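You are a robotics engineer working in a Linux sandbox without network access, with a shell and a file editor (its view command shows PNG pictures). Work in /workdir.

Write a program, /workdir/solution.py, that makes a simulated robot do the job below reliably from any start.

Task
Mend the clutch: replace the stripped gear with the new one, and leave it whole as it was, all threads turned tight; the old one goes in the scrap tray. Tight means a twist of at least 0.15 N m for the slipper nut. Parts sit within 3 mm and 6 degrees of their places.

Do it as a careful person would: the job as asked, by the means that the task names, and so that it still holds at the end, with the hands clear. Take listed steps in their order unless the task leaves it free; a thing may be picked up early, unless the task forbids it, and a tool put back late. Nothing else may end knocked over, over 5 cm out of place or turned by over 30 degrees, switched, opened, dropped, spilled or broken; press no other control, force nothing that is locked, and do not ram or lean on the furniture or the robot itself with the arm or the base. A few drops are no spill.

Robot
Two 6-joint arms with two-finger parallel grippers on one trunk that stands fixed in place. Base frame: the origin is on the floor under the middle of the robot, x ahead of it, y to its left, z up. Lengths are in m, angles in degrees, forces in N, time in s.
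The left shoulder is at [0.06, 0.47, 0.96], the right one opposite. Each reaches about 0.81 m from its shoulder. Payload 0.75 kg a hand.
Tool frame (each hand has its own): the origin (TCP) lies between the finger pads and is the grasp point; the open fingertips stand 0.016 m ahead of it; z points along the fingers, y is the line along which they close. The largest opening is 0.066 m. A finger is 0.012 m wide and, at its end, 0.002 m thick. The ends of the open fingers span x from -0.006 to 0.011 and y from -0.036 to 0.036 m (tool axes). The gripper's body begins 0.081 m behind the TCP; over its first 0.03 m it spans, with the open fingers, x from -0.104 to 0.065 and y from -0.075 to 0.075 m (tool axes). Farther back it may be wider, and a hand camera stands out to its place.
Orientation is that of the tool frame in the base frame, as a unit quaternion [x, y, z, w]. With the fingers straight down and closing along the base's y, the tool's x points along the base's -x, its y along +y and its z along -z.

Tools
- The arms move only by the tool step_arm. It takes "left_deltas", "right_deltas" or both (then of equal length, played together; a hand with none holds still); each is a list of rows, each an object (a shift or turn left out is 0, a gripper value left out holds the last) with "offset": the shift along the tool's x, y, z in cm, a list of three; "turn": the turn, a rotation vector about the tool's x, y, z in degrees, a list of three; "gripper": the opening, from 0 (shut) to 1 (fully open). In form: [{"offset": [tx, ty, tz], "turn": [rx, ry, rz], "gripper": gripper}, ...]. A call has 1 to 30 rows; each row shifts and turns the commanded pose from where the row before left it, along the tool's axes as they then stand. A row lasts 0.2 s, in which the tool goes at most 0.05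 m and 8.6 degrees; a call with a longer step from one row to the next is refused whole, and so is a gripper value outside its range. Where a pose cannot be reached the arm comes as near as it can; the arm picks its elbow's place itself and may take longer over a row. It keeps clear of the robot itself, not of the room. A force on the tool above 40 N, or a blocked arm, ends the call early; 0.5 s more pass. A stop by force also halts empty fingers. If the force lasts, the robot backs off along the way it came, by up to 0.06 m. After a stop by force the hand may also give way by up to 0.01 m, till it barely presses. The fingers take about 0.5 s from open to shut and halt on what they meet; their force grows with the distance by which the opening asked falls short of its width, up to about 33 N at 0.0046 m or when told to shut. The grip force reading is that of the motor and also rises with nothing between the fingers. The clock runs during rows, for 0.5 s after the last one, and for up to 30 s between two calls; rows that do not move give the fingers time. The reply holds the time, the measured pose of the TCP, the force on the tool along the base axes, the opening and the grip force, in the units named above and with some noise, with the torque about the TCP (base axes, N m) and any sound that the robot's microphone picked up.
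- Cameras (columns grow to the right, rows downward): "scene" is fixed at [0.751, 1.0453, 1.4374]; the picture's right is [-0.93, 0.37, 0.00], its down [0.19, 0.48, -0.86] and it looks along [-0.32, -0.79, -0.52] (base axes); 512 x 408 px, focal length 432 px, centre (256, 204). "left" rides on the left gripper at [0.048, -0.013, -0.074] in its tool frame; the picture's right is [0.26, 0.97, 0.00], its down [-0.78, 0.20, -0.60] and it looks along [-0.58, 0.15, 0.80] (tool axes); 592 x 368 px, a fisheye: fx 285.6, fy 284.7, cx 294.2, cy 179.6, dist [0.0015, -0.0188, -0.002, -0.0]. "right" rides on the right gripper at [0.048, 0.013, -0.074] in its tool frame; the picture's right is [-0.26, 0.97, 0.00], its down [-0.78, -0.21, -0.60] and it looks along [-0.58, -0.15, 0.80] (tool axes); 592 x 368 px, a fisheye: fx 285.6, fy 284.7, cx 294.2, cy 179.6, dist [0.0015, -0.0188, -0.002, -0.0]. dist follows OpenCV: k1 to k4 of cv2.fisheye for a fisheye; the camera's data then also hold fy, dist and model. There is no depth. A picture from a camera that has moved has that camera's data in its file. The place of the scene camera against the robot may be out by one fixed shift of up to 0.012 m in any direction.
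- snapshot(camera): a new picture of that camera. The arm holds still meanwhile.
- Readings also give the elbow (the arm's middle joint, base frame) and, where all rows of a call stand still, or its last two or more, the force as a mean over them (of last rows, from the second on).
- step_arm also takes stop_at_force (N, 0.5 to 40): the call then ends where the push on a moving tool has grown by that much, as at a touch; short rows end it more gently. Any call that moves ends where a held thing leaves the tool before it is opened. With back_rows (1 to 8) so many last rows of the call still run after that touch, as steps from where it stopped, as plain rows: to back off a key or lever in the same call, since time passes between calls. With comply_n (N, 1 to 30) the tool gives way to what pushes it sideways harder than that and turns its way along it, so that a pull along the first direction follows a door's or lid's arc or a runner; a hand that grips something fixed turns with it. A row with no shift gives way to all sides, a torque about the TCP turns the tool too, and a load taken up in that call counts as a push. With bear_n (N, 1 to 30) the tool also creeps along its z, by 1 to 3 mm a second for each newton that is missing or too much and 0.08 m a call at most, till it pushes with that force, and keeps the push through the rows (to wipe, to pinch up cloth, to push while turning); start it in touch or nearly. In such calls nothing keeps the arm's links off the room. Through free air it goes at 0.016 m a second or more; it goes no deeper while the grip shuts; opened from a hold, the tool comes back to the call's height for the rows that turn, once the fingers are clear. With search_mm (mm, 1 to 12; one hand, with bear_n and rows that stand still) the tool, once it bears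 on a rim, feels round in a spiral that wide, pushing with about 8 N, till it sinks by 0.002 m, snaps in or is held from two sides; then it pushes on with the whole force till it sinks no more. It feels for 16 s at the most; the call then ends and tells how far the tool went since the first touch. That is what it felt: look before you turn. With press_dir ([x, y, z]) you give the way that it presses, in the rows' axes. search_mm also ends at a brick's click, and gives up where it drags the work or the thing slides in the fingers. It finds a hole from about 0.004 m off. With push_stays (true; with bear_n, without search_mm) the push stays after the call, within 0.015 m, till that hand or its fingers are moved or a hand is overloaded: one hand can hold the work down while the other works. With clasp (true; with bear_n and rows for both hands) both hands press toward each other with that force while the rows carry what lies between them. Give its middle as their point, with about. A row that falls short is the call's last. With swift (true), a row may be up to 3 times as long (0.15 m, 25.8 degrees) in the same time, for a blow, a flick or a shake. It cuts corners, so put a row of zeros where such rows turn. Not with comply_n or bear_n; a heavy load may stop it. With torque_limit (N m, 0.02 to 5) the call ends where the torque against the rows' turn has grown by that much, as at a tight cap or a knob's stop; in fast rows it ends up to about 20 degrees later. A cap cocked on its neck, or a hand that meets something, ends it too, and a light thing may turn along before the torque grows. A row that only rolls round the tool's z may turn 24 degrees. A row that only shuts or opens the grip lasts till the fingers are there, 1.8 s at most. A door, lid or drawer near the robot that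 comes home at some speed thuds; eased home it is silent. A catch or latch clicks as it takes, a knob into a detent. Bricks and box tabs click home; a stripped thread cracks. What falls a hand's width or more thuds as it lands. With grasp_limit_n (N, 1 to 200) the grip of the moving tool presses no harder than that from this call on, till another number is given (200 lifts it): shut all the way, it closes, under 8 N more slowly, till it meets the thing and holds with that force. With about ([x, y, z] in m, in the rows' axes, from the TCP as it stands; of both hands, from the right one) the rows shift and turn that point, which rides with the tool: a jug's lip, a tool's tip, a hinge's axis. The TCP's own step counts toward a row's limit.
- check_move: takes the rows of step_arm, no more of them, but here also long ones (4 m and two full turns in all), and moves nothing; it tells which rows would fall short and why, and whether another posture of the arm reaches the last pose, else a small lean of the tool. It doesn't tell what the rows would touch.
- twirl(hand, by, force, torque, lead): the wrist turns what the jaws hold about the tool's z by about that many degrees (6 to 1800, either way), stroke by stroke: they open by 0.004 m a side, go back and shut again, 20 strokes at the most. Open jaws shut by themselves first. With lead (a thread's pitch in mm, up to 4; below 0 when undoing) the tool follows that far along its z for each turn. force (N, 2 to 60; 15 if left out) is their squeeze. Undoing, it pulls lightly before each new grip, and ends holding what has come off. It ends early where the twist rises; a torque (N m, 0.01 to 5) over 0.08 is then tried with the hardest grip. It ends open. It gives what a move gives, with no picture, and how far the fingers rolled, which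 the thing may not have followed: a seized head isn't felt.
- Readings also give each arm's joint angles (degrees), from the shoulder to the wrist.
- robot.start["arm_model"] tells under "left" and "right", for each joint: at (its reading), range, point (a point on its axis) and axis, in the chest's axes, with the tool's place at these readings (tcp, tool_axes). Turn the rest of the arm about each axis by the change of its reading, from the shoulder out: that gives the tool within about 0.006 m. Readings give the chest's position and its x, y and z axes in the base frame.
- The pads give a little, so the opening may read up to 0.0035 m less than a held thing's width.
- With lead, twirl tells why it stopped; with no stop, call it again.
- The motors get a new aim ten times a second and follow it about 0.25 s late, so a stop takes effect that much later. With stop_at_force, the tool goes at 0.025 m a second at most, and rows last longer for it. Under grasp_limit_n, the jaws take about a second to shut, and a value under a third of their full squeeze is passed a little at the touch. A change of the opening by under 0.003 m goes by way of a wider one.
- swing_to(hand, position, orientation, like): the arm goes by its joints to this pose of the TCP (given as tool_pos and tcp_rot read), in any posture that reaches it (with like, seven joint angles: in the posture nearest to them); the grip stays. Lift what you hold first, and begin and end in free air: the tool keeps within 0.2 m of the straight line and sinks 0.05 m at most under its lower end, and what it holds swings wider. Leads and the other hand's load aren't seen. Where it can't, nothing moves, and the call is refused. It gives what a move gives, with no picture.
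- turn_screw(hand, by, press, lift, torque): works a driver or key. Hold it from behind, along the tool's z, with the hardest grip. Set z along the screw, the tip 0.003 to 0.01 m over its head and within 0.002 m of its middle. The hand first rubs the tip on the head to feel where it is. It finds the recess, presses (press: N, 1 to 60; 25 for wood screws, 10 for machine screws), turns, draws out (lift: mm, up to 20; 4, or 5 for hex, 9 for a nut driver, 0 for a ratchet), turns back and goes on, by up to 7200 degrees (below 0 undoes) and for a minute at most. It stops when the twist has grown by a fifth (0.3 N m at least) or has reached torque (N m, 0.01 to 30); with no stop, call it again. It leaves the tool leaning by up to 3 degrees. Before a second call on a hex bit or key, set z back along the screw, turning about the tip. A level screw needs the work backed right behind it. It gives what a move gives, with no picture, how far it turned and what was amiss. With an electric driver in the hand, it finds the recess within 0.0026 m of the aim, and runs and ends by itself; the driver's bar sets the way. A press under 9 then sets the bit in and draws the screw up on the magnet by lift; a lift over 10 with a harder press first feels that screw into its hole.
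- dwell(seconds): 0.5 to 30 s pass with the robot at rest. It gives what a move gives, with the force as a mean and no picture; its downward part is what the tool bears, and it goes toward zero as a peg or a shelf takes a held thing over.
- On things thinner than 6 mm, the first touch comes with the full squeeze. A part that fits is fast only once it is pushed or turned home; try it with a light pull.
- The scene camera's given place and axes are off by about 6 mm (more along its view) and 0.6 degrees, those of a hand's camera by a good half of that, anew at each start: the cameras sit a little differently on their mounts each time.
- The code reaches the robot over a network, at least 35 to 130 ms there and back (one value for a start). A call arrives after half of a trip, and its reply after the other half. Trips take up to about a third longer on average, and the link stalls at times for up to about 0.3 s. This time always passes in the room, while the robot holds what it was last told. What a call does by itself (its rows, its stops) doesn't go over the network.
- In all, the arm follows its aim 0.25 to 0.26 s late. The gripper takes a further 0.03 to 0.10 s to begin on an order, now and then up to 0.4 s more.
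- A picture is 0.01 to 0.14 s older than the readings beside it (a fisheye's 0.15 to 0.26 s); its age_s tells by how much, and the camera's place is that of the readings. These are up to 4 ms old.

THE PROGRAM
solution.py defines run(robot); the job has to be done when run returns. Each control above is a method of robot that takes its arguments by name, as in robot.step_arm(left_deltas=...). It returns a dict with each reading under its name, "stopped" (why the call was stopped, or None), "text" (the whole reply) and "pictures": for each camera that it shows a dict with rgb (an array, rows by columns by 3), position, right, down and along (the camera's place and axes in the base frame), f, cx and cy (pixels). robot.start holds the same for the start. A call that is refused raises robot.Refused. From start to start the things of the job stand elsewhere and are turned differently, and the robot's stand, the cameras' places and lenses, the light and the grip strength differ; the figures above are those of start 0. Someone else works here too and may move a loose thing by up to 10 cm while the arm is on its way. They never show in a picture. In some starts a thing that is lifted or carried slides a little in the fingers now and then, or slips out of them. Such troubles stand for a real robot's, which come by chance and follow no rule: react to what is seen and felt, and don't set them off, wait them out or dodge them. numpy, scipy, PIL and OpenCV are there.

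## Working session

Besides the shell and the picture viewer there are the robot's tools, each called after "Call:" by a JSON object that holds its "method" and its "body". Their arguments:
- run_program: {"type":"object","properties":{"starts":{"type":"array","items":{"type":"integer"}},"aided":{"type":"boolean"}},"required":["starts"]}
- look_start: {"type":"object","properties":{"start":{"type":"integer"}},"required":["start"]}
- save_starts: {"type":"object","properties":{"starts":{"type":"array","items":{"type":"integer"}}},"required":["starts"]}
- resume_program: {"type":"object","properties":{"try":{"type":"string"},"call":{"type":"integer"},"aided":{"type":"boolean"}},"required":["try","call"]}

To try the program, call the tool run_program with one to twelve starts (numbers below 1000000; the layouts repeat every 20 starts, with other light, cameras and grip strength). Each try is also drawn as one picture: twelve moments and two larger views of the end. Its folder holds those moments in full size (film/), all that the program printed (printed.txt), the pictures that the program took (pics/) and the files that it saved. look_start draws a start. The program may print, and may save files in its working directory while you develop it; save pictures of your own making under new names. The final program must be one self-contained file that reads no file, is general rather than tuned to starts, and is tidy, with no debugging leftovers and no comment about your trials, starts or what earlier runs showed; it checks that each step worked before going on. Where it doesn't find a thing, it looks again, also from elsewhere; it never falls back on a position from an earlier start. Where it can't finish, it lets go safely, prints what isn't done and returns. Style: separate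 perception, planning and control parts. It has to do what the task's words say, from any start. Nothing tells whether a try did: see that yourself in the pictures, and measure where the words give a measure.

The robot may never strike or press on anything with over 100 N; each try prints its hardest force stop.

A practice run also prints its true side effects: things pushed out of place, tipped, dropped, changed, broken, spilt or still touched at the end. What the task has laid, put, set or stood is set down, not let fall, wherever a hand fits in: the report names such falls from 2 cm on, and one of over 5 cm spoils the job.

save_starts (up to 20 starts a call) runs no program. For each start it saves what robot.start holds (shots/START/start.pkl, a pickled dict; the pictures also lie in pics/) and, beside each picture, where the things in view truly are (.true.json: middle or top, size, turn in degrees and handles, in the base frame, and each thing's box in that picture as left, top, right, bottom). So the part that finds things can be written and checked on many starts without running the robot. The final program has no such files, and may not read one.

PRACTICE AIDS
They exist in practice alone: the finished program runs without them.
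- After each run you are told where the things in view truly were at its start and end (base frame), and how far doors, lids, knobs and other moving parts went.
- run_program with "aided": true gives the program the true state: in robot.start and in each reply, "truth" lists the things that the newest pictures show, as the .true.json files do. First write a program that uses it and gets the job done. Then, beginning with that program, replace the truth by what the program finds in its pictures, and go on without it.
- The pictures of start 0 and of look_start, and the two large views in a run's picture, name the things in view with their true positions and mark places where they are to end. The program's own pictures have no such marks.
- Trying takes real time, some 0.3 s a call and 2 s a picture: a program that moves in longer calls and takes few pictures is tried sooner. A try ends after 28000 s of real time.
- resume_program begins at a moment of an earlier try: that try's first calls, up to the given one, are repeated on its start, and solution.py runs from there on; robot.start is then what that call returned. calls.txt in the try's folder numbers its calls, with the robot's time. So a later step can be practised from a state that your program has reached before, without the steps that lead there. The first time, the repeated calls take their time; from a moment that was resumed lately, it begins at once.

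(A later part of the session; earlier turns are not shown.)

Call:
{"method": "run_program", "body": {"starts": [81,94,96,98,99,101,103,110,111,117,118,129], "aided": true}}

```text
start 81: the program ran to its end; ended at 1076 s after 922 calls; force stops 0; side effects: none; picture: runs/022_start81/film.png
truly, at the start (base frame, m): new gear middle [0.387, 0.051, 0.854], turned 90.0 degrees; pressure plate middle [0.418, 0.16, 0.925], turned -90.0 degrees; slipper spring middle [0.418, 0.16, 0.938], turned -90.0 degrees; slipper nut middle [0.418, 0.16, 0.958], turned -90.0 degrees; stripped gear middle [0.418, 0.16, 0.915], turned -90.0 degrees; scrap tray top [0.463, -0.088, 0.854], turned -56.0 degrees; gearbox middle [0.428, 0.16, 0.906], turned -90.0 degrees; steering wheel middle [0.616, 0.306, 1.002], turned to 0.0 degrees (shut 0.0, open 35.0); steering trim knob middle [0.657, 0.318, 1.043], turned to -0.0 degrees (shut -90.0, open 90.0); transmitter power switch middle [0.657, 0.367, 1.042], slid to 0.0 (shut 0.0, open 0.008); yellow-ringed spare front wheel middle [0.61, 0.2, 0.867], turned -90.0 degrees; radio transmitter middle [0.66, 0.332, 0.966], turned -90.0 degrees; truing lever middle [0.676, 0.053, 1.005], turned to -0.0 degrees (shut 0.0, open 28.0); scrap tray middle [0.463, -0.088, 0.86], turned -56.0 degrees; throttle trigger middle [0.66, 0.359, 0.951], turned to -0.0 degrees (shut 0.0, open 24.0)
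truly, at the end (base frame, m): new gear middle [0.417, 0.16, 0.915], turned 126.0 degrees; pressure plate middle [0.417, 0.16, 0.925], turned -116.0 degrees; slipper spring middle [0.416, 0.16, 0.938], turned -93.0 degrees; slipper nut middle [0.417, 0.16, 0.958], turned -92.0 degrees; stripped gear middle [0.461, -0.09, 0.858], turned -150.0 degrees; scrap tray top [0.463, -0.088, 0.854], turned -56.0 degrees; steering wheel middle [0.618, 0.305, 1.002], turned to -0.6 degrees (shut 0.0, open 35.0); gearbox middle [0.427, 0.16, 0.906], turned -91.0 degrees; clutch leaflet middle [0.468, 0.64, 0.983], turned -90.0 degrees; steering trim knob middle [0.659, 0.318, 1.043], turned to 0.0 degrees (shut -90.0, open 90.0)
truly, parts that move: steering wheel turns from 0 (shut) to 35 (open) degrees: 0 at the start, -2.6 to 0.6 on the way, -0.6 at the end; steering trim knob turns from -90 (shut) to 90 (open) degrees: -0 at the start, -0 to -0 on the way, 0 at the end; transmitter power switch slides from 0 (shut) to 8 (open) mm: 0 at the start, 0 to 0 on the way, 0 at the end; truing lever turns from 0 (shut) to 28 (open) degrees: -0 at the start, -0 to -0 on the way, -0 at the end; throttle trigger turns from 0 (shut) to 24 (open) degrees: -0 at the start, -0 to -0 on the way, -0 at the end; truer arbor turns from 0 (shut) to 360 (open) degrees: -0 at the start, -0 to -0 on the way, -0 at the end; truer switch slides from 0 (shut) to 12 (open) mm: 0 at the start, 0 to 0 on the way, 0 at the end
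922 The clutch is mended.

start 94: the program ran to its end; ended at 813 s after 691 calls; force stops 0; side effects: none; picture: runs/022_start94/film.png
truly, at the start (base frame, m): new gear middle [0.493, 0.197, 0.854], turned -61.0 degrees; pressure plate middle [0.368, 0.26, 0.925], turned -90.0 degrees; slipper nut middle [0.368, 0.26, 0.958], turned -90.0 degrees; stripped gear middle [0.368, 0.26, 0.915], turned -90.0 degrees; scrap tray top [0.379, 0.116, 0.854], turned -104.0 degrees; gearbox middle [0.378, 0.26, 0.906], turned -90.0 degrees; steering wheel middle [0.566, 0.406, 1.002], turned to 0.0 degrees (shut 0.0, open 35.0); scrap tray middle [0.379, 0.116, 0.86], turned -104.0 degrees; steering trim knob middle [0.607, 0.418, 1.043], turned to -0.0 degrees (shut -90.0, open 90.0); transmitter power switch middle [0.607, 0.467, 1.042], slid to 0.0 (shut 0.0, open 0.008); yellow-ringed spare front wheel middle [0.56, 0.3, 0.867], turned -90.0 degrees; radio transmitter middle [0.61, 0.432, 0.966], turned -90.0 degrees; truing lever middle [0.626, 0.153, 1.005], turned to -0.0 degrees (shut 0.0, open 28.0); truer switch middle [0.594, 0.204, 0.89], slid to 0.0 (shut 0.0, open 0.012); truer arbor middle [0.633, 0.13, 0.92], turned to -0.0 degrees (shut 0.0, open 360.0)
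truly, at the end (base frame, m): new gear middle [0.367, 0.26, 0.915], turned 109.0 degrees; pressure plate middle [0.368, 0.26, 0.925], turned -90.0 degrees; slipper spring middle [0.367, 0.26, 0.938], turned -92.0 degrees; slipper nut middle [0.368, 0.26, 0.958], turned -64.0 degrees; stripped gear middle [0.379, 0.116, 0.858], turned -128.0 degrees; scrap tray top [0.379, 0.116, 0.854], turned -104.0 degrees; gearbox middle [0.378, 0.26, 0.906], turned -90.0 degrees; steering wheel middle [0.566, 0.406, 1.002], turned to 0.0 degrees (shut 0.0, open 35.0); radio transmitter middle [0.61, 0.432, 0.966], turned -90.0 degrees; scrap tray middle [0.379, 0.116, 0.86], turned -104.0 degrees; yellow-ringed spare front wheel middle [0.56, 0.3, 0.867], turned -90.0 degrees
truly, parts that move: steering wheel turns from 0 (shut) to 35 (open) degrees: 0 at the start, 0 to 0 on the way, 0 at the end; steering trim knob turns from -90 (shut) to 90 (open) degrees: -0 at the start, -0 to -0 on the way, -0 at the end; transmitter power switch slides from 0 (shut) to 8 (open) mm: 0 at the start, 0 to 0 on the way, 0 at the end; truing lever turns from 0 (shut) to 28 (open) degrees: -0 at the start, -0 to -0 on the way, -0 at the end; truer switch slides from 0 (shut) to 12 (open) mm: 0 at the start, 0 to 0 on the way, 0 at the end; truer arbor turns from 0 (shut) to 360 (open) degrees: -0 at the start, -0 to -0 on the way, -0 at the end; throttle trigger turns from 0 (shut) to 24 (open) degrees: -0 at the start, -0 to -0 on the way, -0 at the end
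691 The clutch is mended.

start 96: the program ran to its end; ended at 956 s after 838 calls; force stops 0; side effects: none; picture: runs/022_start96/film.png
truly, at the start (base frame, m): new gear middle [0.393, -0.034, 0.854], turned 128.0 degrees; pressure plate middle [0.318, 0.16, 0.925], turned -90.0 degrees; slipper spring middle [0.318, 0.16, 0.938], turned -90.0 degrees; slipper nut middle [0.318, 0.16, 0.958], turned -90.0 degrees; stripped gear middle [0.318, 0.16, 0.915], turned -90.0 degrees; scrap tray top [0.282, -0.06, 0.854], turned -82.0 degrees; steering wheel middle [0.516, 0.306, 1.002], turned to 0.0 degrees (shut 0.0, open 35.0); steering trim knob middle [0.557, 0.318, 1.043], turned to -0.0 degrees (shut -90.0, open 90.0); transmitter power switch middle [0.557, 0.367, 1.042], slid to 0.0 (shut 0.0, open 0.008); radio transmitter middle [0.56, 0.332, 0.966], turned -90.0 degrees; throttle trigger middle [0.56, 0.359, 0.951], turned to -0.0 degrees (shut 0.0, open 24.0); gearbox middle [0.328, 0.16, 0.906], turned -90.0 degrees; yellow-ringed spare front wheel middle [0.51, 0.2, 0.867], turned -90.0 degrees; truing lever middle [0.576, 0.053, 1.005], turned to -0.0 degrees (shut 0.0, open 28.0); white-ringed spare front wheel middle [0.7, 0.21, 0.867], turned -90.0 degrees; red charging lead middle [0.573, 0.535, 0.853]
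truly, at the end (base frame, m): new gear middle [0.317, 0.16, 0.915], turned 178.0 degrees; pressure plate middle [0.317, 0.16, 0.925], turned -92.0 degrees; slipper spring middle [0.318, 0.16, 0.938], turned -95.0 degrees; slipper nut middle [0.317, 0.16, 0.958], turned -120.0 degrees; stripped gear middle [0.281, -0.06, 0.858], turned -79.0 degrees; scrap tray top [0.282, -0.061, 0.854], turned -82.0 degrees; steering wheel middle [0.516, 0.306, 1.002], turned to 0.0 degrees (shut 0.0, open 35.0); steering trim knob middle [0.557, 0.318, 1.043], turned to -0.0 degrees (shut -90.0, open 90.0); gearbox middle [0.327, 0.16, 0.906], turned -90.0 degrees; radio transmitter middle [0.56, 0.332, 0.966], turned -90.0 degrees; clutch leaflet middle [0.338, 0.679, 0.983], turned -93.0 degrees; yellow-ringed spare front wheel middle [0.51, 0.2, 0.867], turned -90.0 degrees; scrap tray middle [0.282, -0.061, 0.86], turned -82.0 degrees
truly, parts that move: steering wheel turns from 0 (shut) to 35 (open) degrees: 0 at the start, 0 to 0 on the way, 0 at the end; steering trim knob turns from -90 (shut) to 90 (open) degrees: -0 at the start, -0 to -0 on the way, -0 at the end; transmitter power switch slides from 0 (shut) to 8 (open) mm: 0 at the start, 0 to 0 on the way, 0 at the end; throttle trigger turns from 0 (shut) to 24 (open) degrees: -0 at the start, -0 to -0 on the way, -0 at the end; truing lever turns from 0 (shut) to 28 (open) degrees: -0 at the start, -0 to -0 on the way, -0 at the end; truer arbor turns from 0 (shut) to 360 (open) degrees: -0 at the start, -0 to -0 on the way, -0 at the end; truer switch slides from 0 (shut) to 12 (open) mm: 0 at the start, 0 to 0 on the way, 0 at the end
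838 The clutch is mended.

start 98: the program ran to its end; ended at 1079 s after 898 calls; force stops 0; side effects: none; picture: runs/022_start98/film.png
truly, at the start (base frame, m): new gear middle [0.308, -0.118, 0.854], turned -113.0 degrees; pressure plate middle [0.368, 0.06, 0.925], turned -90.0 degrees; slipper spring middle [0.368, 0.06, 0.938], turned -90.0 degrees; spring retainer middle [0.368, 0.06, 0.949], turned -90.0 degrees; slipper nut middle [0.368, 0.06, 0.958], turned -90.0 degrees; stripped gear middle [0.368, 0.06, 0.915], turned -90.0 degrees; scrap tray top [0.424, -0.172, 0.854], turned -74.0 degrees; gearbox middle [0.378, 0.06, 0.906], turned -90.0 degrees; scrap tray middle [0.424, -0.172, 0.86], turned -74.0 degrees; steering wheel middle [0.566, 0.206, 1.002], turned to 0.0 degrees (shut 0.0, open 35.0); steering trim knob middle [0.607, 0.218, 1.043], turned to -0.0 degrees (shut -90.0, open 90.0); yellow-ringed spare front wheel middle [0.56, 0.1, 0.867], turned -90.0 degrees; transmitter power switch middle [0.607, 0.267, 1.042], slid to 0.0 (shut 0.0, open 0.008); radio transmitter middle [0.61, 0.232, 0.966], turned -90.0 degrees; truing lever middle [0.625, -0.047, 1.005], turned to -0.0 degrees (shut 0.0, open 28.0); throttle trigger middle [0.61, 0.259, 0.951], turned to -0.0 degrees (shut 0.0, open 24.0)
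truly, at the end (base frame, m): new gear middle [0.367, 0.061, 0.915], turned -52.0 degrees; pressure plate middle [0.367, 0.06, 0.925], turned -103.0 degrees; slipper spring middle [0.366, 0.061, 0.938], turned -93.0 degrees; spring retainer middle [0.367, 0.061, 0.949], turned -93.0 degrees; slipper nut middle [0.367, 0.06, 0.958], turned -166.0 degrees; stripped gear middle [0.421, -0.171, 0.858], turned -91.0 degrees; scrap tray top [0.424, -0.172, 0.854], turned -74.0 degrees; clutch leaflet middle [0.391, 0.464, 0.983], turned -91.0 degrees; steering wheel middle [0.566, 0.206, 1.002], turned to 0.0 degrees (shut 0.0, open 35.0); steering trim knob middle [0.607, 0.218, 1.043], turned to -0.0 degrees (shut -90.0, open 90.0); scrap tray middle [0.424, -0.172, 0.86], turned -74.0 degrees; throttle trigger middle [0.61, 0.259, 0.951], turned to -0.0 degrees (shut 0.0, open 24.0); radio transmitter middle [0.61, 0.232, 0.966], turned -90.0 degrees; gearbox middle [0.377, 0.06, 0.906], turned -91.0 degrees
truly, parts that move: steering wheel turns from 0 (shut) to 35 (open) degrees: 0 at the start, 0 to 0 on the way, 0 at the end; steering trim knob turns from -90 (shut) to 90 (open) degrees: -0 at the start, -0 to -0 on the way, -0 at the end; transmitter power switch slides from 0 (shut) to 8 (open) mm: 0 at the start, 0 to 0 on the way, 0 at the end; truing lever turns from 0 (shut) to 28 (open) degrees: -0 at the start, -0 to -0 on the way, -0 at the end; throttle trigger turns from 0 (shut) to 24 (open) degrees: -0 at the start, -0 to -0 on the way, -0 at the end; truer arbor turns from 0 (shut) to 360 (open) degrees: -0 at the start, -0 to -0 on the way, -0 at the end; truer switch slides from 0 (shut) to 12 (open) mm: 0 at the start, 0 to 0 on the way, 0 at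 the end
898 The clutch is mended.

start 99: the program ran to its end; ended at 3058 s after 2716 calls; force stops 0; side effects: slip gear worn was dropped, not set down; picture: runs/022_start99/film.png
truly, at the start (base frame, m): new gear middle [0.468, 0.036, 0.854], turned -22.0 degrees; pressure plate middle [0.418, 0.16, 0.925], turned -90.0 degrees; slipper nut middle [0.418, 0.16, 0.958], turned -90.0 degrees; stripped gear middle [0.418, 0.16, 0.915], turned -90.0 degrees; scrap tray top [0.471, -0.105, 0.854], turned -160.0 degrees; scrap tray middle [0.471, -0.105, 0.86], turned -160.0 degrees; gearbox middle [0.428, 0.16, 0.906], turned -90.0 degrees; steering wheel middle [0.616, 0.306, 1.002], turned to 0.0 degrees (shut 0.0, open 35.0); steering trim knob middle [0.657, 0.318, 1.043], turned to -0.0 degrees (shut -90.0, open 90.0); transmitter power switch middle [0.657, 0.367, 1.042], slid to 0.0 (shut 0.0, open 0.008); truing lever middle [0.676, 0.053, 1.005], turned to -0.0 degrees (shut 0.0, open 28.0); radio transmitter middle [0.66, 0.332, 0.966], turned -90.0 degrees; yellow-ringed spare front wheel middle [0.61, 0.2, 0.867], turned -90.0 degrees; truer switch middle [0.644, 0.104, 0.89], slid to 0.0 (shut 0.0, open 0.012); sanding block middle [0.64, -0.165, 0.865], turned 0.0 degrees; truer arbor middle [0.683, 0.03, 0.92], turned to -0.0 degrees (shut 0.0, open 360.0)
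truly, at the end (base frame, m): new gear middle [0.44, 0.29, 0.854], turned 50.0 degrees; pressure plate middle [0.379, 0.334, 0.856], turned -104.0 degrees; spring retainer middle [0.531, 0.201, 0.854], turned -116.0 degrees; slipper nut middle [0.365, 0.275, 0.855], turned -66.0 degrees; stripped gear middle [0.534, 0.112, 0.854], turned -95.0 degrees; scrap tray top [0.471, -0.105, 0.854], turned -160.0 degrees; gearbox middle [0.428, 0.16, 0.906], turned -90.0 degrees; steering wheel middle [0.616, 0.306, 1.002], turned to 0.0 degrees (shut 0.0, open 35.0); clutch leaflet middle [0.443, 0.667, 0.983], turned -95.0 degrees; steering trim knob middle [0.657, 0.318, 1.043], turned to -0.0 degrees (shut -90.0, open 90.0)
truly, parts that move: steering wheel turns from 0 (shut) to 35 (open) degrees: 0 at the start, 0 to 0 on the way, 0 at the end; steering trim knob turns from -90 (shut) to 90 (open) degrees: -0 at the start, -0 to -0 on the way, -0 at the end; transmitter power switch slides from 0 (shut) to 8 (open) mm: 0 at the start, 0 to 0 on the way, 0 at the end; truing lever turns from 0 (shut) to 28 (open) degrees: -0 at the start, -0 to -0 on the way, -0 at the end; truer switch slides from 0 (shut) to 12 (open) mm: 0 at the start, 0 to 0 on the way, 0 at the end; truer arbor turns from 0 (shut) to 360 (open) degrees: -0 at the start, -0 to -0 on the way, -0 at the end; throttle trigger turns from 0 (shut) to 24 (open) degrees: -0 at the start, -0 to -0 on the way, -0 at the end
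597 Setback: the stripped gear does not get in the scrap tray.
919 Setback: the stripped gear does not get in the scrap tray.
1256 Setback: the stripped gear does not get in the scrap tray.
1617 Setback: the stripped gear does not get in the scrap tray.
1935 Setback: the stripped gear has left the fingers.
2073 Setback: the stripped gear has left the fingers.
2400 Setback: the stripped gear does not get in the scrap tray.
2713 Setback: the stripped gear does not get in the scrap tray.
2716 Not done: put the stripped gear in the scrap tray; put the new gear on the shaft; put the pressure plate on the shaft; put the spring on the shaft; put the spring retainer on the shaft; put the slipper nut on the shaft; tighten the slipper nut.

start 101: the program ran to its end; ended at 1089 s after 912 calls; force stops 0; side effects: none; picture: runs/022_start101/film.png
truly, at the start (base frame, m): new gear middle [0.387, 0.051, 0.854], turned 90.0 degrees; pressure plate middle [0.418, 0.16, 0.925], turned -90.0 degrees; slipper spring middle [0.418, 0.16, 0.938], turned -90.0 degrees; slipper nut middle [0.418, 0.16, 0.958], turned -90.0 degrees; stripped gear middle [0.418, 0.16, 0.915], turned -90.0 degrees; scrap tray top [0.463, -0.088, 0.854], turned -56.0 degrees; gearbox middle [0.428, 0.16, 0.906], turned -90.0 degrees; scrap tray middle [0.463, -0.088, 0.86], turned -56.0 degrees; steering wheel middle [0.616, 0.306, 1.002], turned to 0.0 degrees (shut 0.0, open 35.0); steering trim knob middle [0.657, 0.318, 1.043], turned to -0.0 degrees (shut -90.0, open 90.0); transmitter power switch middle [0.657, 0.367, 1.042], slid to 0.0 (shut 0.0, open 0.008); yellow-ringed spare front wheel middle [0.61, 0.2, 0.867], turned -90.0 degrees; radio transmitter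 middle [0.66, 0.332, 0.966], turned -90.0 degrees; throttle trigger middle [0.66, 0.359, 0.951], turned to -0.0 degrees (shut 0.0, open 24.0); truing lever middle [0.676, 0.053, 1.005], turned to -0.0 degrees (shut 0.0, open 28.0); sanding block middle [0.64, -0.165, 0.865], turned 0.0 degrees
truly, at the end (base frame, m): new gear middle [0.416, 0.16, 0.915], turned 123.0 degrees; pressure plate middle [0.416, 0.16, 0.925], turned -102.0 degrees; slipper spring middle [0.416, 0.159, 0.938], turned -92.0 degrees; slipper nut middle [0.416, 0.16, 0.958], turned -65.0 degrees; stripped gear middle [0.461, -0.089, 0.858], turned -149.0 degrees; scrap tray top [0.463, -0.088, 0.854], turned -56.0 degrees; steering wheel middle [0.616, 0.306, 1.002], turned to 0.0 degrees (shut 0.0, open 35.0); gearbox middle [0.426, 0.16, 0.906], turned -91.0 degrees; clutch leaflet middle [0.468, 0.64, 0.983], turned -90.0 degrees; steering trim knob middle [0.657, 0.318, 1.043], turned to -0.0 degrees (shut -90.0, open 90.0)
truly, parts that move: steering wheel turns from 0 (shut) to 35 (open) degrees: 0 at the start, 0 to 0 on the way, 0 at the end; steering trim knob turns from -90 (shut) to 90 (open) degrees: -0 at the start, -0 to -0 on the way, -0 at the end; transmitter power switch slides from 0 (shut) to 8 (open) mm: 0 at the start, 0 to 0 on the way, 0 at the end; throttle trigger turns from 0 (shut) to 24 (open) degrees: -0 at the start, -0 to -0 on the way, -0 at the end; truing lever turns from 0 (shut) to 28 (open) degrees: -0 at the start, -0 to -0 on the way, -0 at the end; truer arbor turns from 0 (shut) to 360 (open) degrees: -0 at the start, -0 to -0 on the way, -0 at the end; truer switch slides from 0 (shut) to 12 (open) mm: 0 at the start, 0 to 0 on the way, 0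 at the end
912 The clutch is mended.

start 103: the program ran to its end; ended at 1374 s after 1195 calls; force stops 0; side effects: none; picture: runs/022_start103/film.png
truly, at the start (base frame, m): new gear middle [0.452, -0.084, 0.854], turned -144.0 degrees; pressure plate middle [0.368, 0.11, 0.925], turned -90.0 degrees; slipper nut middle [0.368, 0.11, 0.958], turned -90.0 degrees; stripped gear middle [0.368, 0.11, 0.915], turned -90.0 degrees; scrap tray top [0.324, -0.151, 0.854], turned -92.0 degrees; scrap tray middle [0.324, -0.151, 0.86], turned -92.0 degrees; clutch leaflet middle [0.387, 0.512, 0.983], turned -92.0 degrees; gearbox middle [0.378, 0.11, 0.906], turned -90.0 degrees; pack C connector middle [0.556, 0.689, 0.879], turned to -0.0 degrees (shut 0.0, open 40.0); battery pack middle [0.557, 0.703, 0.869], turned -90.0 degrees; truing lever middle [0.626, 0.003, 1.005], turned to -0.0 degrees (shut 0.0, open 28.0); truer switch middle [0.594, 0.054, 0.89], slid to 0.0 (shut 0.0, open 0.012); truer arbor middle [0.633, -0.02, 0.92], turned to -0.0 degrees (shut 0.0, open 360.0); sanding block middle [0.59, -0.215, 0.865], turned 0.0 degrees; pliers handle middle [0.289, 1.092, 0.858], turned to 0.0 degrees (shut 0.0, open 32.0); hex driver middle [0.489, 1.067, 0.859], turned 1.0 degrees
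truly, at the end (base frame, m): new gear middle [0.368, 0.11, 0.915], turned -105.0 degrees; pressure plate middle [0.368, 0.109, 0.925], turned -100.0 degrees; slipper spring middle [0.368, 0.109, 0.938], turned -77.0 degrees; slipper nut middle [0.368, 0.11, 0.958], turned -88.0 degrees; stripped gear middle [0.323, -0.152, 0.858], turned -107.0 degrees; scrap tray top [0.324, -0.151, 0.854], turned -92.0 degrees; clutch leaflet middle [0.387, 0.512, 0.983], turned -92.0 degrees; steering wheel middle [0.566, 0.256, 1.002], turned to 0.0 degrees (shut 0.0, open 35.0); scrap tray middle [0.324, -0.151, 0.86], turned -92.0 degrees; steering trim knob middle [0.607, 0.268, 1.043], turned to -0.0 degrees (shut -90.0, open 90.0); gearbox middle [0.378, 0.11, 0.906], turned -90.0 degrees; throttle trigger middle [0.61, 0.309, 0.951], turned to -0.0 degrees (shut 0.0, open 24.0); radio transmitter middle [0.61, 0.282, 0.966], turned -90.0 degrees
truly, parts that move: pack C connector turns from 0 (shut) to 40 (open) degrees: -0 at the start, -0 to -0 on the way, -0 at the end; truing lever turns from 0 (shut) to 28 (open) degrees: -0 at the start, -0 to -0 on the way, -0 at the end; truer switch slides from 0 (shut) to 12 (open) mm: 0 at the start, 0 to 0 on the way, 0 at the end; truer arbor turns from 0 (shut) to 360 (open) degrees: -0 at the start, -0 to -0 on the way, -0 at the end; pliers handle turns from 0 (shut) to 32 (open) degrees: 0 at the start, 0 to 0 on the way, 0 at the end; steering wheel turns from 0 (shut) to 35 (open) degrees: 0 at the start, 0 to 0 on the way, 0 at the end; steering trim knob turns from -90 (shut) to 90 (open) degrees: -0 at the start, -0 to -0 on the way, -0 at the end; transmitter power switch slides from 0 (shut) to 8 (open) mm: 0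 at the start, 0 to 0 on the way, 0 at the end
520 Setback: the stripped gear has left the fingers.
1033 Setback: the left hand stays 2.6 mm off its goal.
1107 Setback: the left hand stays 3.9 mm off its goal.
1195 The clutch is mended.

start 110: the program ran to its end; ended at 1131 s after 975 calls; force stops 0; side effects: none; picture: runs/022_start110/film.png
truly, at the start (base frame, m): new gear middle [0.494, -0.09, 0.854], turned 29.0 degrees; pressure plate middle [0.368, 0.11, 0.925], turned -90.0 degrees; slipper spring middle [0.368, 0.11, 0.938], turned -90.0 degrees; slipper nut middle [0.368, 0.11, 0.958], turned -90.0 degrees; stripped gear middle [0.368, 0.11, 0.915], turned -90.0 degrees; scrap tray top [0.376, -0.13, 0.854], turned 100.0 degrees; scrap tray middle [0.376, -0.13, 0.86], turned 100.0 degrees; gearbox middle [0.378, 0.11, 0.906], turned -90.0 degrees; steering wheel middle [0.566, 0.256, 1.002], turned to 0.0 degrees (shut 0.0, open 35.0); truing lever middle [0.626, 0.003, 1.005], turned to -0.0 degrees (shut 0.0, open 28.0); steering trim knob middle [0.607, 0.268, 1.043], turned to -0.0 degrees (shut -90.0, open 90.0); yellow-ringed spare front wheel middle [0.56, 0.15, 0.867], turned -90.0 degrees; transmitter power switch middle [0.607, 0.317, 1.042], slid to 0.0 (shut 0.0, open 0.008); truer switch middle [0.594, 0.054, 0.89], slid to 0.0 (shut 0.0, open 0.012); truer arbor middle [0.633, -0.02, 0.92], turned to -0.0 degrees (shut 0.0, open 360.0); sanding block middle [0.59, -0.215, 0.865], turned 0.0 degrees
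truly, at the end (base frame, m): new gear middle [0.367, 0.111, 0.915], turned 99.0 degrees; pressure plate middle [0.368, 0.111, 0.925], turned -91.0 degrees; slipper spring middle [0.367, 0.11, 0.938], turned -92.0 degrees; slipper nut middle [0.368, 0.11, 0.958], turned -59.0 degrees; clutch leaflet middle [0.409, 0.495, 0.983], turned -93.0 degrees; steering trim knob middle [0.607, 0.268, 1.043], turned to -0.0 degrees (shut -90.0, open 90.0); gearbox middle [0.378, 0.11, 0.906], turned -90.0 degrees; scrap tray middle [0.376, -0.13, 0.86], turned 100.0 degrees; radio transmitter middle [0.61, 0.282, 0.966], turned -90.0 degrees
truly, parts that move: steering wheel turns from 0 (shut) to 35 (open) degrees: 0 at the start, 0 to 0 on the way, 0 at the end; truing lever turns from 0 (shut) to 28 (open) degrees: -0 at the start, -0 to -0 on the way, -0 at the end; steering trim knob turns from -90 (shut) to 90 (open) degrees: -0 at the start, -0 to -0 on the way, -0 at the end; transmitter power switch slides from 0 (shut) to 8 (open) mm: 0 at the start, 0 to 0 on the way, 0 at the end; truer switch slides from 0 (shut) to 12 (open) mm: 0 at the start, 0 to 0 on the way, 0 at the end; truer arbor turns from 0 (shut) to 360 (open) degrees: -0 at the start, -0 to -0 on the way, -0 at the end; throttle trigger turns from 0 (shut) to 24 (open) degrees: -0 at the start, -0 to -0 on the way, -0 at the end
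975 The clutch is mended.

start 111: the program ran to its end; ended at 999 s after 864 calls; force stops 0; side effects: none; picture: runs/022_start111/film.png
truly, at the start (base frame, m): new gear middle [0.337, -0.047, 0.854], turned 13.0 degrees; pressure plate middle [0.368, 0.11, 0.925], turned -90.0 degrees; slipper spring middle [0.368, 0.11, 0.938], turned -90.0 degrees; spring retainer middle [0.368, 0.11, 0.949], turned -90.0 degrees; slipper nut middle [0.368, 0.11, 0.958], turned -90.0 degrees; stripped gear middle [0.368, 0.11, 0.915], turned -90.0 degrees; scrap tray top [0.378, -0.176, 0.854], turned 102.0 degrees; gearbox middle [0.378, 0.11, 0.906], turned -90.0 degrees; steering wheel middle [0.566, 0.256, 1.002], turned to 0.0 degrees (shut 0.0, open 35.0); scrap tray middle [0.378, -0.176, 0.86], turned 102.0 degrees; steering trim knob middle [0.607, 0.268, 1.043], turned to -0.0 degrees (shut -90.0, open 90.0); transmitter power switch middle [0.607, 0.317, 1.042], slid to 0.0 (shut 0.0, open 0.008); yellow-ringed spare front wheel middle [0.56, 0.15, 0.867], turned -90.0 degrees; radio transmitter middle [0.61, 0.282, 0.966], turned -90.0 degrees; throttle trigger middle [0.61, 0.309, 0.951], turned to -0.0 degrees (shut 0.0, open 24.0); truing lever middle [0.626, 0.003, 1.005], turned to -0.0 degrees (shut 0.0, open 28.0)
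truly, at the end (base frame, m): new gear middle [0.363, 0.11, 0.915], turned 59.0 degrees; pressure plate middle [0.363, 0.11, 0.925], turned -94.0 degrees; slipper spring middle [0.363, 0.11, 0.938], turned -58.0 degrees; slipper nut middle [0.363, 0.11, 0.958], turned -127.0 degrees; stripped gear middle [0.377, -0.174, 0.858], turned -82.0 degrees; scrap tray top [0.378, -0.176, 0.854], turned 102.0 degrees; clutch leaflet middle [0.382, 0.536, 0.983], turned -86.0 degrees; steering wheel middle [0.566, 0.256, 1.002], turned to 0.0 degrees (shut 0.0, open 35.0); steering trim knob middle [0.607, 0.268, 1.043], turned to -0.0 degrees (shut -90.0, open 90.0); scrap tray middle [0.378, -0.176, 0.86], turned 102.0 degrees; gearbox middle [0.373, 0.109, 0.906], turned -93.0 degrees; radio transmitter middle [0.61, 0.282, 0.966], turned -90.0 degrees
truly, parts that move: steering wheel turns from 0 (shut) to 35 (open) degrees: 0 at the start, 0 to 0 on the way, 0 at the end; steering trim knob turns from -90 (shut) to 90 (open) degrees: -0 at the start, -0 to -0 on the way, -0 at the end; transmitter power switch slides from 0 (shut) to 8 (open) mm: 0 at the start, 0 to 0 on the way, 0 at the end; throttle trigger turns from 0 (shut) to 24 (open) degrees: -0 at the start, -0 to -0 on the way, -0 at the end; truing lever turns from 0 (shut) to 28 (open) degrees: -0 at the start, -0 to -0 on the way, -0 at the end; truer arbor turns from 0 (shut) to 360 (open) degrees: -0 at the start, -0 to -0 on the way, -0 at the end; truer switch slides from 0 (shut) to 12 (open) mm: 0 at the start, 0 to 0 on the way, 0 at the end
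864 The clutch is mended.

start 117: the program ran to its end; ended at 1065 s after 903 calls; force stops 0; side effects: none; picture: runs/022_start117/film.png
truly, at the start (base frame, m): new gear middle [0.348, -0.034, 0.854], turned -29.0 degrees; pressure plate middle [0.368, 0.11, 0.925], turned -90.0 degrees; slipper spring middle [0.368, 0.11, 0.938], turned -90.0 degrees; spring retainer middle [0.368, 0.11, 0.949], turned -90.0 degrees; slipper nut middle [0.368, 0.11, 0.958], turned -90.0 degrees; stripped gear middle [0.368, 0.11, 0.915], turned -90.0 degrees; scrap tray top [0.367, -0.199, 0.854], turned -81.0 degrees; gearbox middle [0.378, 0.11, 0.906], turned -90.0 degrees; scrap tray middle [0.367, -0.199, 0.86], turned -81.0 degrees; steering wheel middle [0.566, 0.256, 1.002], turned to 0.0 degrees (shut 0.0, open 35.0); steering trim knob middle [0.607, 0.268, 1.043], turned to -0.0 degrees (shut -90.0, open 90.0); transmitter power switch middle [0.607, 0.317, 1.042], slid to 0.0 (shut 0.0, open 0.008); yellow-ringed spare front wheel middle [0.56, 0.15, 0.867], turned -90.0 degrees; radio transmitter middle [0.61, 0.282, 0.966], turned -90.0 degrees; throttle trigger middle [0.61, 0.309, 0.951], turned to -0.0 degrees (shut 0.0, open 24.0); truer switch middle [0.594, 0.054, 0.89], slid to 0.0 (shut 0.0, open 0.012)
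truly, at the end (base frame, m): new gear middle [0.367, 0.11, 0.915], turned 22.0 degrees; pressure plate middle [0.368, 0.11, 0.925], turned -91.0 degrees; slipper spring middle [0.367, 0.11, 0.938], turned -92.0 degrees; spring retainer middle [0.367, 0.11, 0.949], turned -92.0 degrees; slipper nut middle [0.368, 0.11, 0.958], turned -61.0 degrees; stripped gear middle [0.364, -0.197, 0.858], turned 161.0 degrees; scrap tray top [0.368, -0.199, 0.854], turned -81.0 degrees; clutch leaflet middle [0.369, 0.573, 0.983], turned -88.0 degrees; steering wheel middle [0.566, 0.256, 1.002], turned to 0.0 degrees (shut 0.0, open 35.0); scrap tray middle [0.368, -0.199, 0.86], turned -81.0 degrees; steering trim knob middle [0.607, 0.268, 1.043], turned to -0.0 degrees (shut -90.0, open 90.0); gearbox middle [0.378, 0.11, 0.906], turned -90.0 degrees; throttle trigger middle [0.61, 0.309, 0.951], turned to -0.0 degrees (shut 0.0, open 24.0); radio transmitter middle [0.61, 0.282, 0.966], turned -90.0 degrees
truly, parts that move: steering wheel turns from 0 (shut) to 35 (open) degrees: 0 at the start, 0 to 0 on the way, 0 at the end; steering trim knob turns from -90 (shut) to 90 (open) degrees: -0 at the start, -0 to -0 on the way, -0 at the end; transmitter power switch slides from 0 (shut) to 8 (open) mm: 0 at the start, 0 to 0 on the way, 0 at the end; throttle trigger turns from 0 (shut) to 24 (open) degrees: -0 at the start, -0 to -0 on the way, -0 at the end; truer switch slides from 0 (shut) to 12 (open) mm: 0 at the start, 0 to 0 on the way, 0 at the end; truing lever turns from 0 (shut) to 28 (open) degrees: -0 at the start, -0 to -0 on the way, -0 at the end; truer arbor turns from 0 (shut) to 360 (open) degrees: -0 at the start, -0 to -0 on the way, -0 at the end
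903 The clutch is mended.

start 118: the program ran to its end; ended at 1044 s after 899 calls; force stops 0; side effects: none; picture: runs/022_start118/film.png
truly, at the start (base frame, m): new gear middle [0.308, -0.118, 0.854], turned -113.0 degrees; pressure plate middle [0.368, 0.06, 0.925], turned -90.0 degrees; slipper spring middle [0.368, 0.06, 0.938], turned -90.0 degrees; slipper nut middle [0.368, 0.06, 0.958], turned -90.0 degrees; stripped gear middle [0.368, 0.06, 0.915], turned -90.0 degrees; scrap tray top [0.424, -0.172, 0.854], turned -74.0 degrees; gearbox middle [0.378, 0.06, 0.906], turned -90.0 degrees; steering wheel middle [0.566, 0.206, 1.002], turned to 0.0 degrees (shut 0.0, open 35.0); scrap tray middle [0.424, -0.172, 0.86], turned -74.0 degrees; steering trim knob middle [0.607, 0.218, 1.043], turned to -0.0 degrees (shut -90.0, open 90.0); transmitter power switch middle [0.607, 0.267, 1.042], slid to 0.0 (shut 0.0, open 0.008); radio transmitter middle [0.61, 0.232, 0.966], turned -90.0 degrees; clutch leaflet middle [0.391, 0.464, 0.983], turned -91.0 degrees; throttle trigger middle [0.61, 0.259, 0.951], turned to -0.0 degrees (shut 0.0, open 24.0); yellow-ringed spare front wheel middle [0.56, 0.1, 0.867], turned -90.0 degrees; truing lever middle [0.625, -0.047, 1.005], turned to -0.0 degrees (shut 0.0, open 28.0)
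truly, at the end (base frame, m): new gear middle [0.367, 0.061, 0.915], turned 10.0 degrees; pressure plate middle [0.367, 0.061, 0.925], turned -98.0 degrees; slipper spring middle [0.367, 0.061, 0.938], turned -78.0 degrees; slipper nut middle [0.367, 0.061, 0.958], turned -75.0 degrees; stripped gear middle [0.422, -0.173, 0.858], turned -78.0 degrees; scrap tray top [0.424, -0.172, 0.854], turned -74.0 degrees; clutch leaflet middle [0.391, 0.464, 0.983], turned -91.0 degrees; steering wheel middle [0.566, 0.206, 1.002], turned to 0.0 degrees (shut 0.0, open 35.0); steering trim knob middle [0.607, 0.218, 1.043], turned to -0.0 degrees (shut -90.0, open 90.0); scrap tray middle [0.424, -0.172, 0.86], turned -74.0 degrees; throttle trigger middle [0.61, 0.259, 0.951], turned to -0.0 degrees (shut 0.0, open 24.0); radio transmitter middle [0.61, 0.232, 0.966], turned -90.0 degrees; gearbox middle [0.377, 0.061, 0.906], turned -91.0 degrees
truly, parts that move: steering wheel turns from 0 (shut) to 35 (open) degrees: 0 at the start, 0 to 0 on the way, 0 at the end; steering trim knob turns from -90 (shut) to 90 (open) degrees: -0 at the start, -0 to -0 on the way, -0 at the end; transmitter power switch slides from 0 (shut) to 8 (open) mm: 0 at the start, 0 to 0 on the way, 0 at the end; throttle trigger turns from 0 (shut) to 24 (open) degrees: -0 at the start, -0 to -0 on the way, -0 at the end; truing lever turns from 0 (shut) to 28 (open) degrees: -0 at the start, -0 to -0 on the way, -0 at the end; truer arbor turns from 0 (shut) to 360 (open) degrees: -0 at the start, -0 to -0 on the way, -0 at the end; truer switch slides from 0 (shut) to 12 (open) mm: 0 at the start, 0 to 0 on the way, 0 at the end
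899 The clutch is mended.

start 129: the program ran to its end; ended at 943 s after 618 calls; force stops 0; side effects: slip gear on the floor; picture: runs/022_start129/film.png
truly, at the start (base frame, m): new gear middle [0.447, -0.033, 0.854], turned -15.0 degrees; pressure plate middle [0.318, 0.06, 0.925], turned -90.0 degrees; slipper spring middle [0.318, 0.06, 0.938], turned -90.0 degrees; spring retainer middle [0.318, 0.06, 0.949], turned -90.0 degrees; slipper nut middle [0.318, 0.06, 0.958], turned -90.0 degrees; stripped gear middle [0.318, 0.06, 0.915], turned -90.0 degrees; scrap tray top [0.296, -0.202, 0.854], turned -33.0 degrees; gearbox middle [0.328, 0.06, 0.906], turned -90.0 degrees; scrap tray middle [0.296, -0.202, 0.86], turned -33.0 degrees; steering wheel middle [0.516, 0.206, 1.002], turned to 0.0 degrees (shut 0.0, open 35.0); truing lever middle [0.575, -0.047, 1.005], turned to -0.0 degrees (shut 0.0, open 28.0); steering trim knob middle [0.557, 0.218, 1.043], turned to -0.0 degrees (shut -90.0, open 90.0); yellow-ringed spare front wheel middle [0.51, 0.1, 0.867], turned -90.0 degrees; transmitter power switch middle [0.557, 0.267, 1.042], slid to 0.0 (shut 0.0, open 0.008); truer switch middle [0.544, 0.004, 0.89], slid to 0.0 (shut 0.0, open 0.012); truer arbor middle [0.583, -0.07, 0.92], turned to -0.0 degrees (shut 0.0, open 360.0)
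truly, at the end (base frame, m): pressure plate middle [0.433, 0.069, 0.856], turned -166.0 degrees; slipper spring middle [0.345, 0.204, 0.857], turned -118.0 degrees; spring retainer middle [0.255, 0.206, 0.854], turned -130.0 degrees; slipper nut middle [0.3, 0.176, 0.855], turned -84.0 degrees; stripped gear middle [0.294, -0.201, 0.858], turned -159.0 degrees; scrap tray top [0.296, -0.202, 0.854], turned -33.0 degrees; clutch leaflet middle [0.341, 0.548, 0.983], turned -85.0 degrees; scrap tray middle [0.296, -0.202, 0.86], turned -33.0 degrees; transmitter power switch middle [0.557, 0.267, 1.042], slid to 0.0 (shut 0.0, open 0.008); steering wheel middle [0.516, 0.206, 1.002], turned to 0.0 degrees (shut 0.0, open 35.0); steering trim knob middle [0.557, 0.218, 1.043], turned to -0.0 degrees (shut -90.0, open 90.0); radio transmitter middle [0.56, 0.232, 0.966], turned -90.0 degrees; sanding block middle [0.54, -0.265, 0.865], turned 0.0 degrees; gearbox middle [0.327, 0.06, 0.906], turned -90.0 degrees
truly, parts that move: steering wheel turns from 0 (shut) to 35 (open) degrees: 0 at the start, 0 to 0 on the way, 0 at the end; truing lever turns from 0 (shut) to 28 (open) degrees: -0 at the start, -0 to -0 on the way, -0 at the end; steering trim knob turns from -90 (shut) to 90 (open) degrees: -0 at the start, -0 to -0 on the way, -0 at the end; transmitter power switch slides from 0 (shut) to 8 (open) mm: 0 at the start, 0 to 0 on the way, 0 at the end; truer switch slides from 0 (shut) to 12 (open) mm: 0 at the start, 0 to 0 on the way, 0 at the end; truer arbor turns from 0 (shut) to 360 (open) degrees: -0 at the start, -0 to -0 on the way, -0 at the end; throttle trigger turns from 0 (shut) to 24 (open) degrees: -0 at the start, -0 to -0 on the way, -0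 at the end
321 Setback: the stripped gear has left the fingers.
460 Setback: the new gear has left the fingers.
481 Setback: the new gear is nowhere to be seen.
504 Setback: the new gear is nowhere to be seen.
522 Setback: the new gear is nowhere to be seen.
541 Setback: the new gear is nowhere to be seen.
565 Setback: the new gear is nowhere to be seen.
594 Setback: the new gear is nowhere to be seen.
615 Setback: the new gear is nowhere to be seen.
618 Not done: put the new gear on the shaft; put the pressure plate on the shaft; put the spring on the shaft; put the spring retainer on the shaft; put the slipper nut on the shaft; tighten the slipper nut.
```

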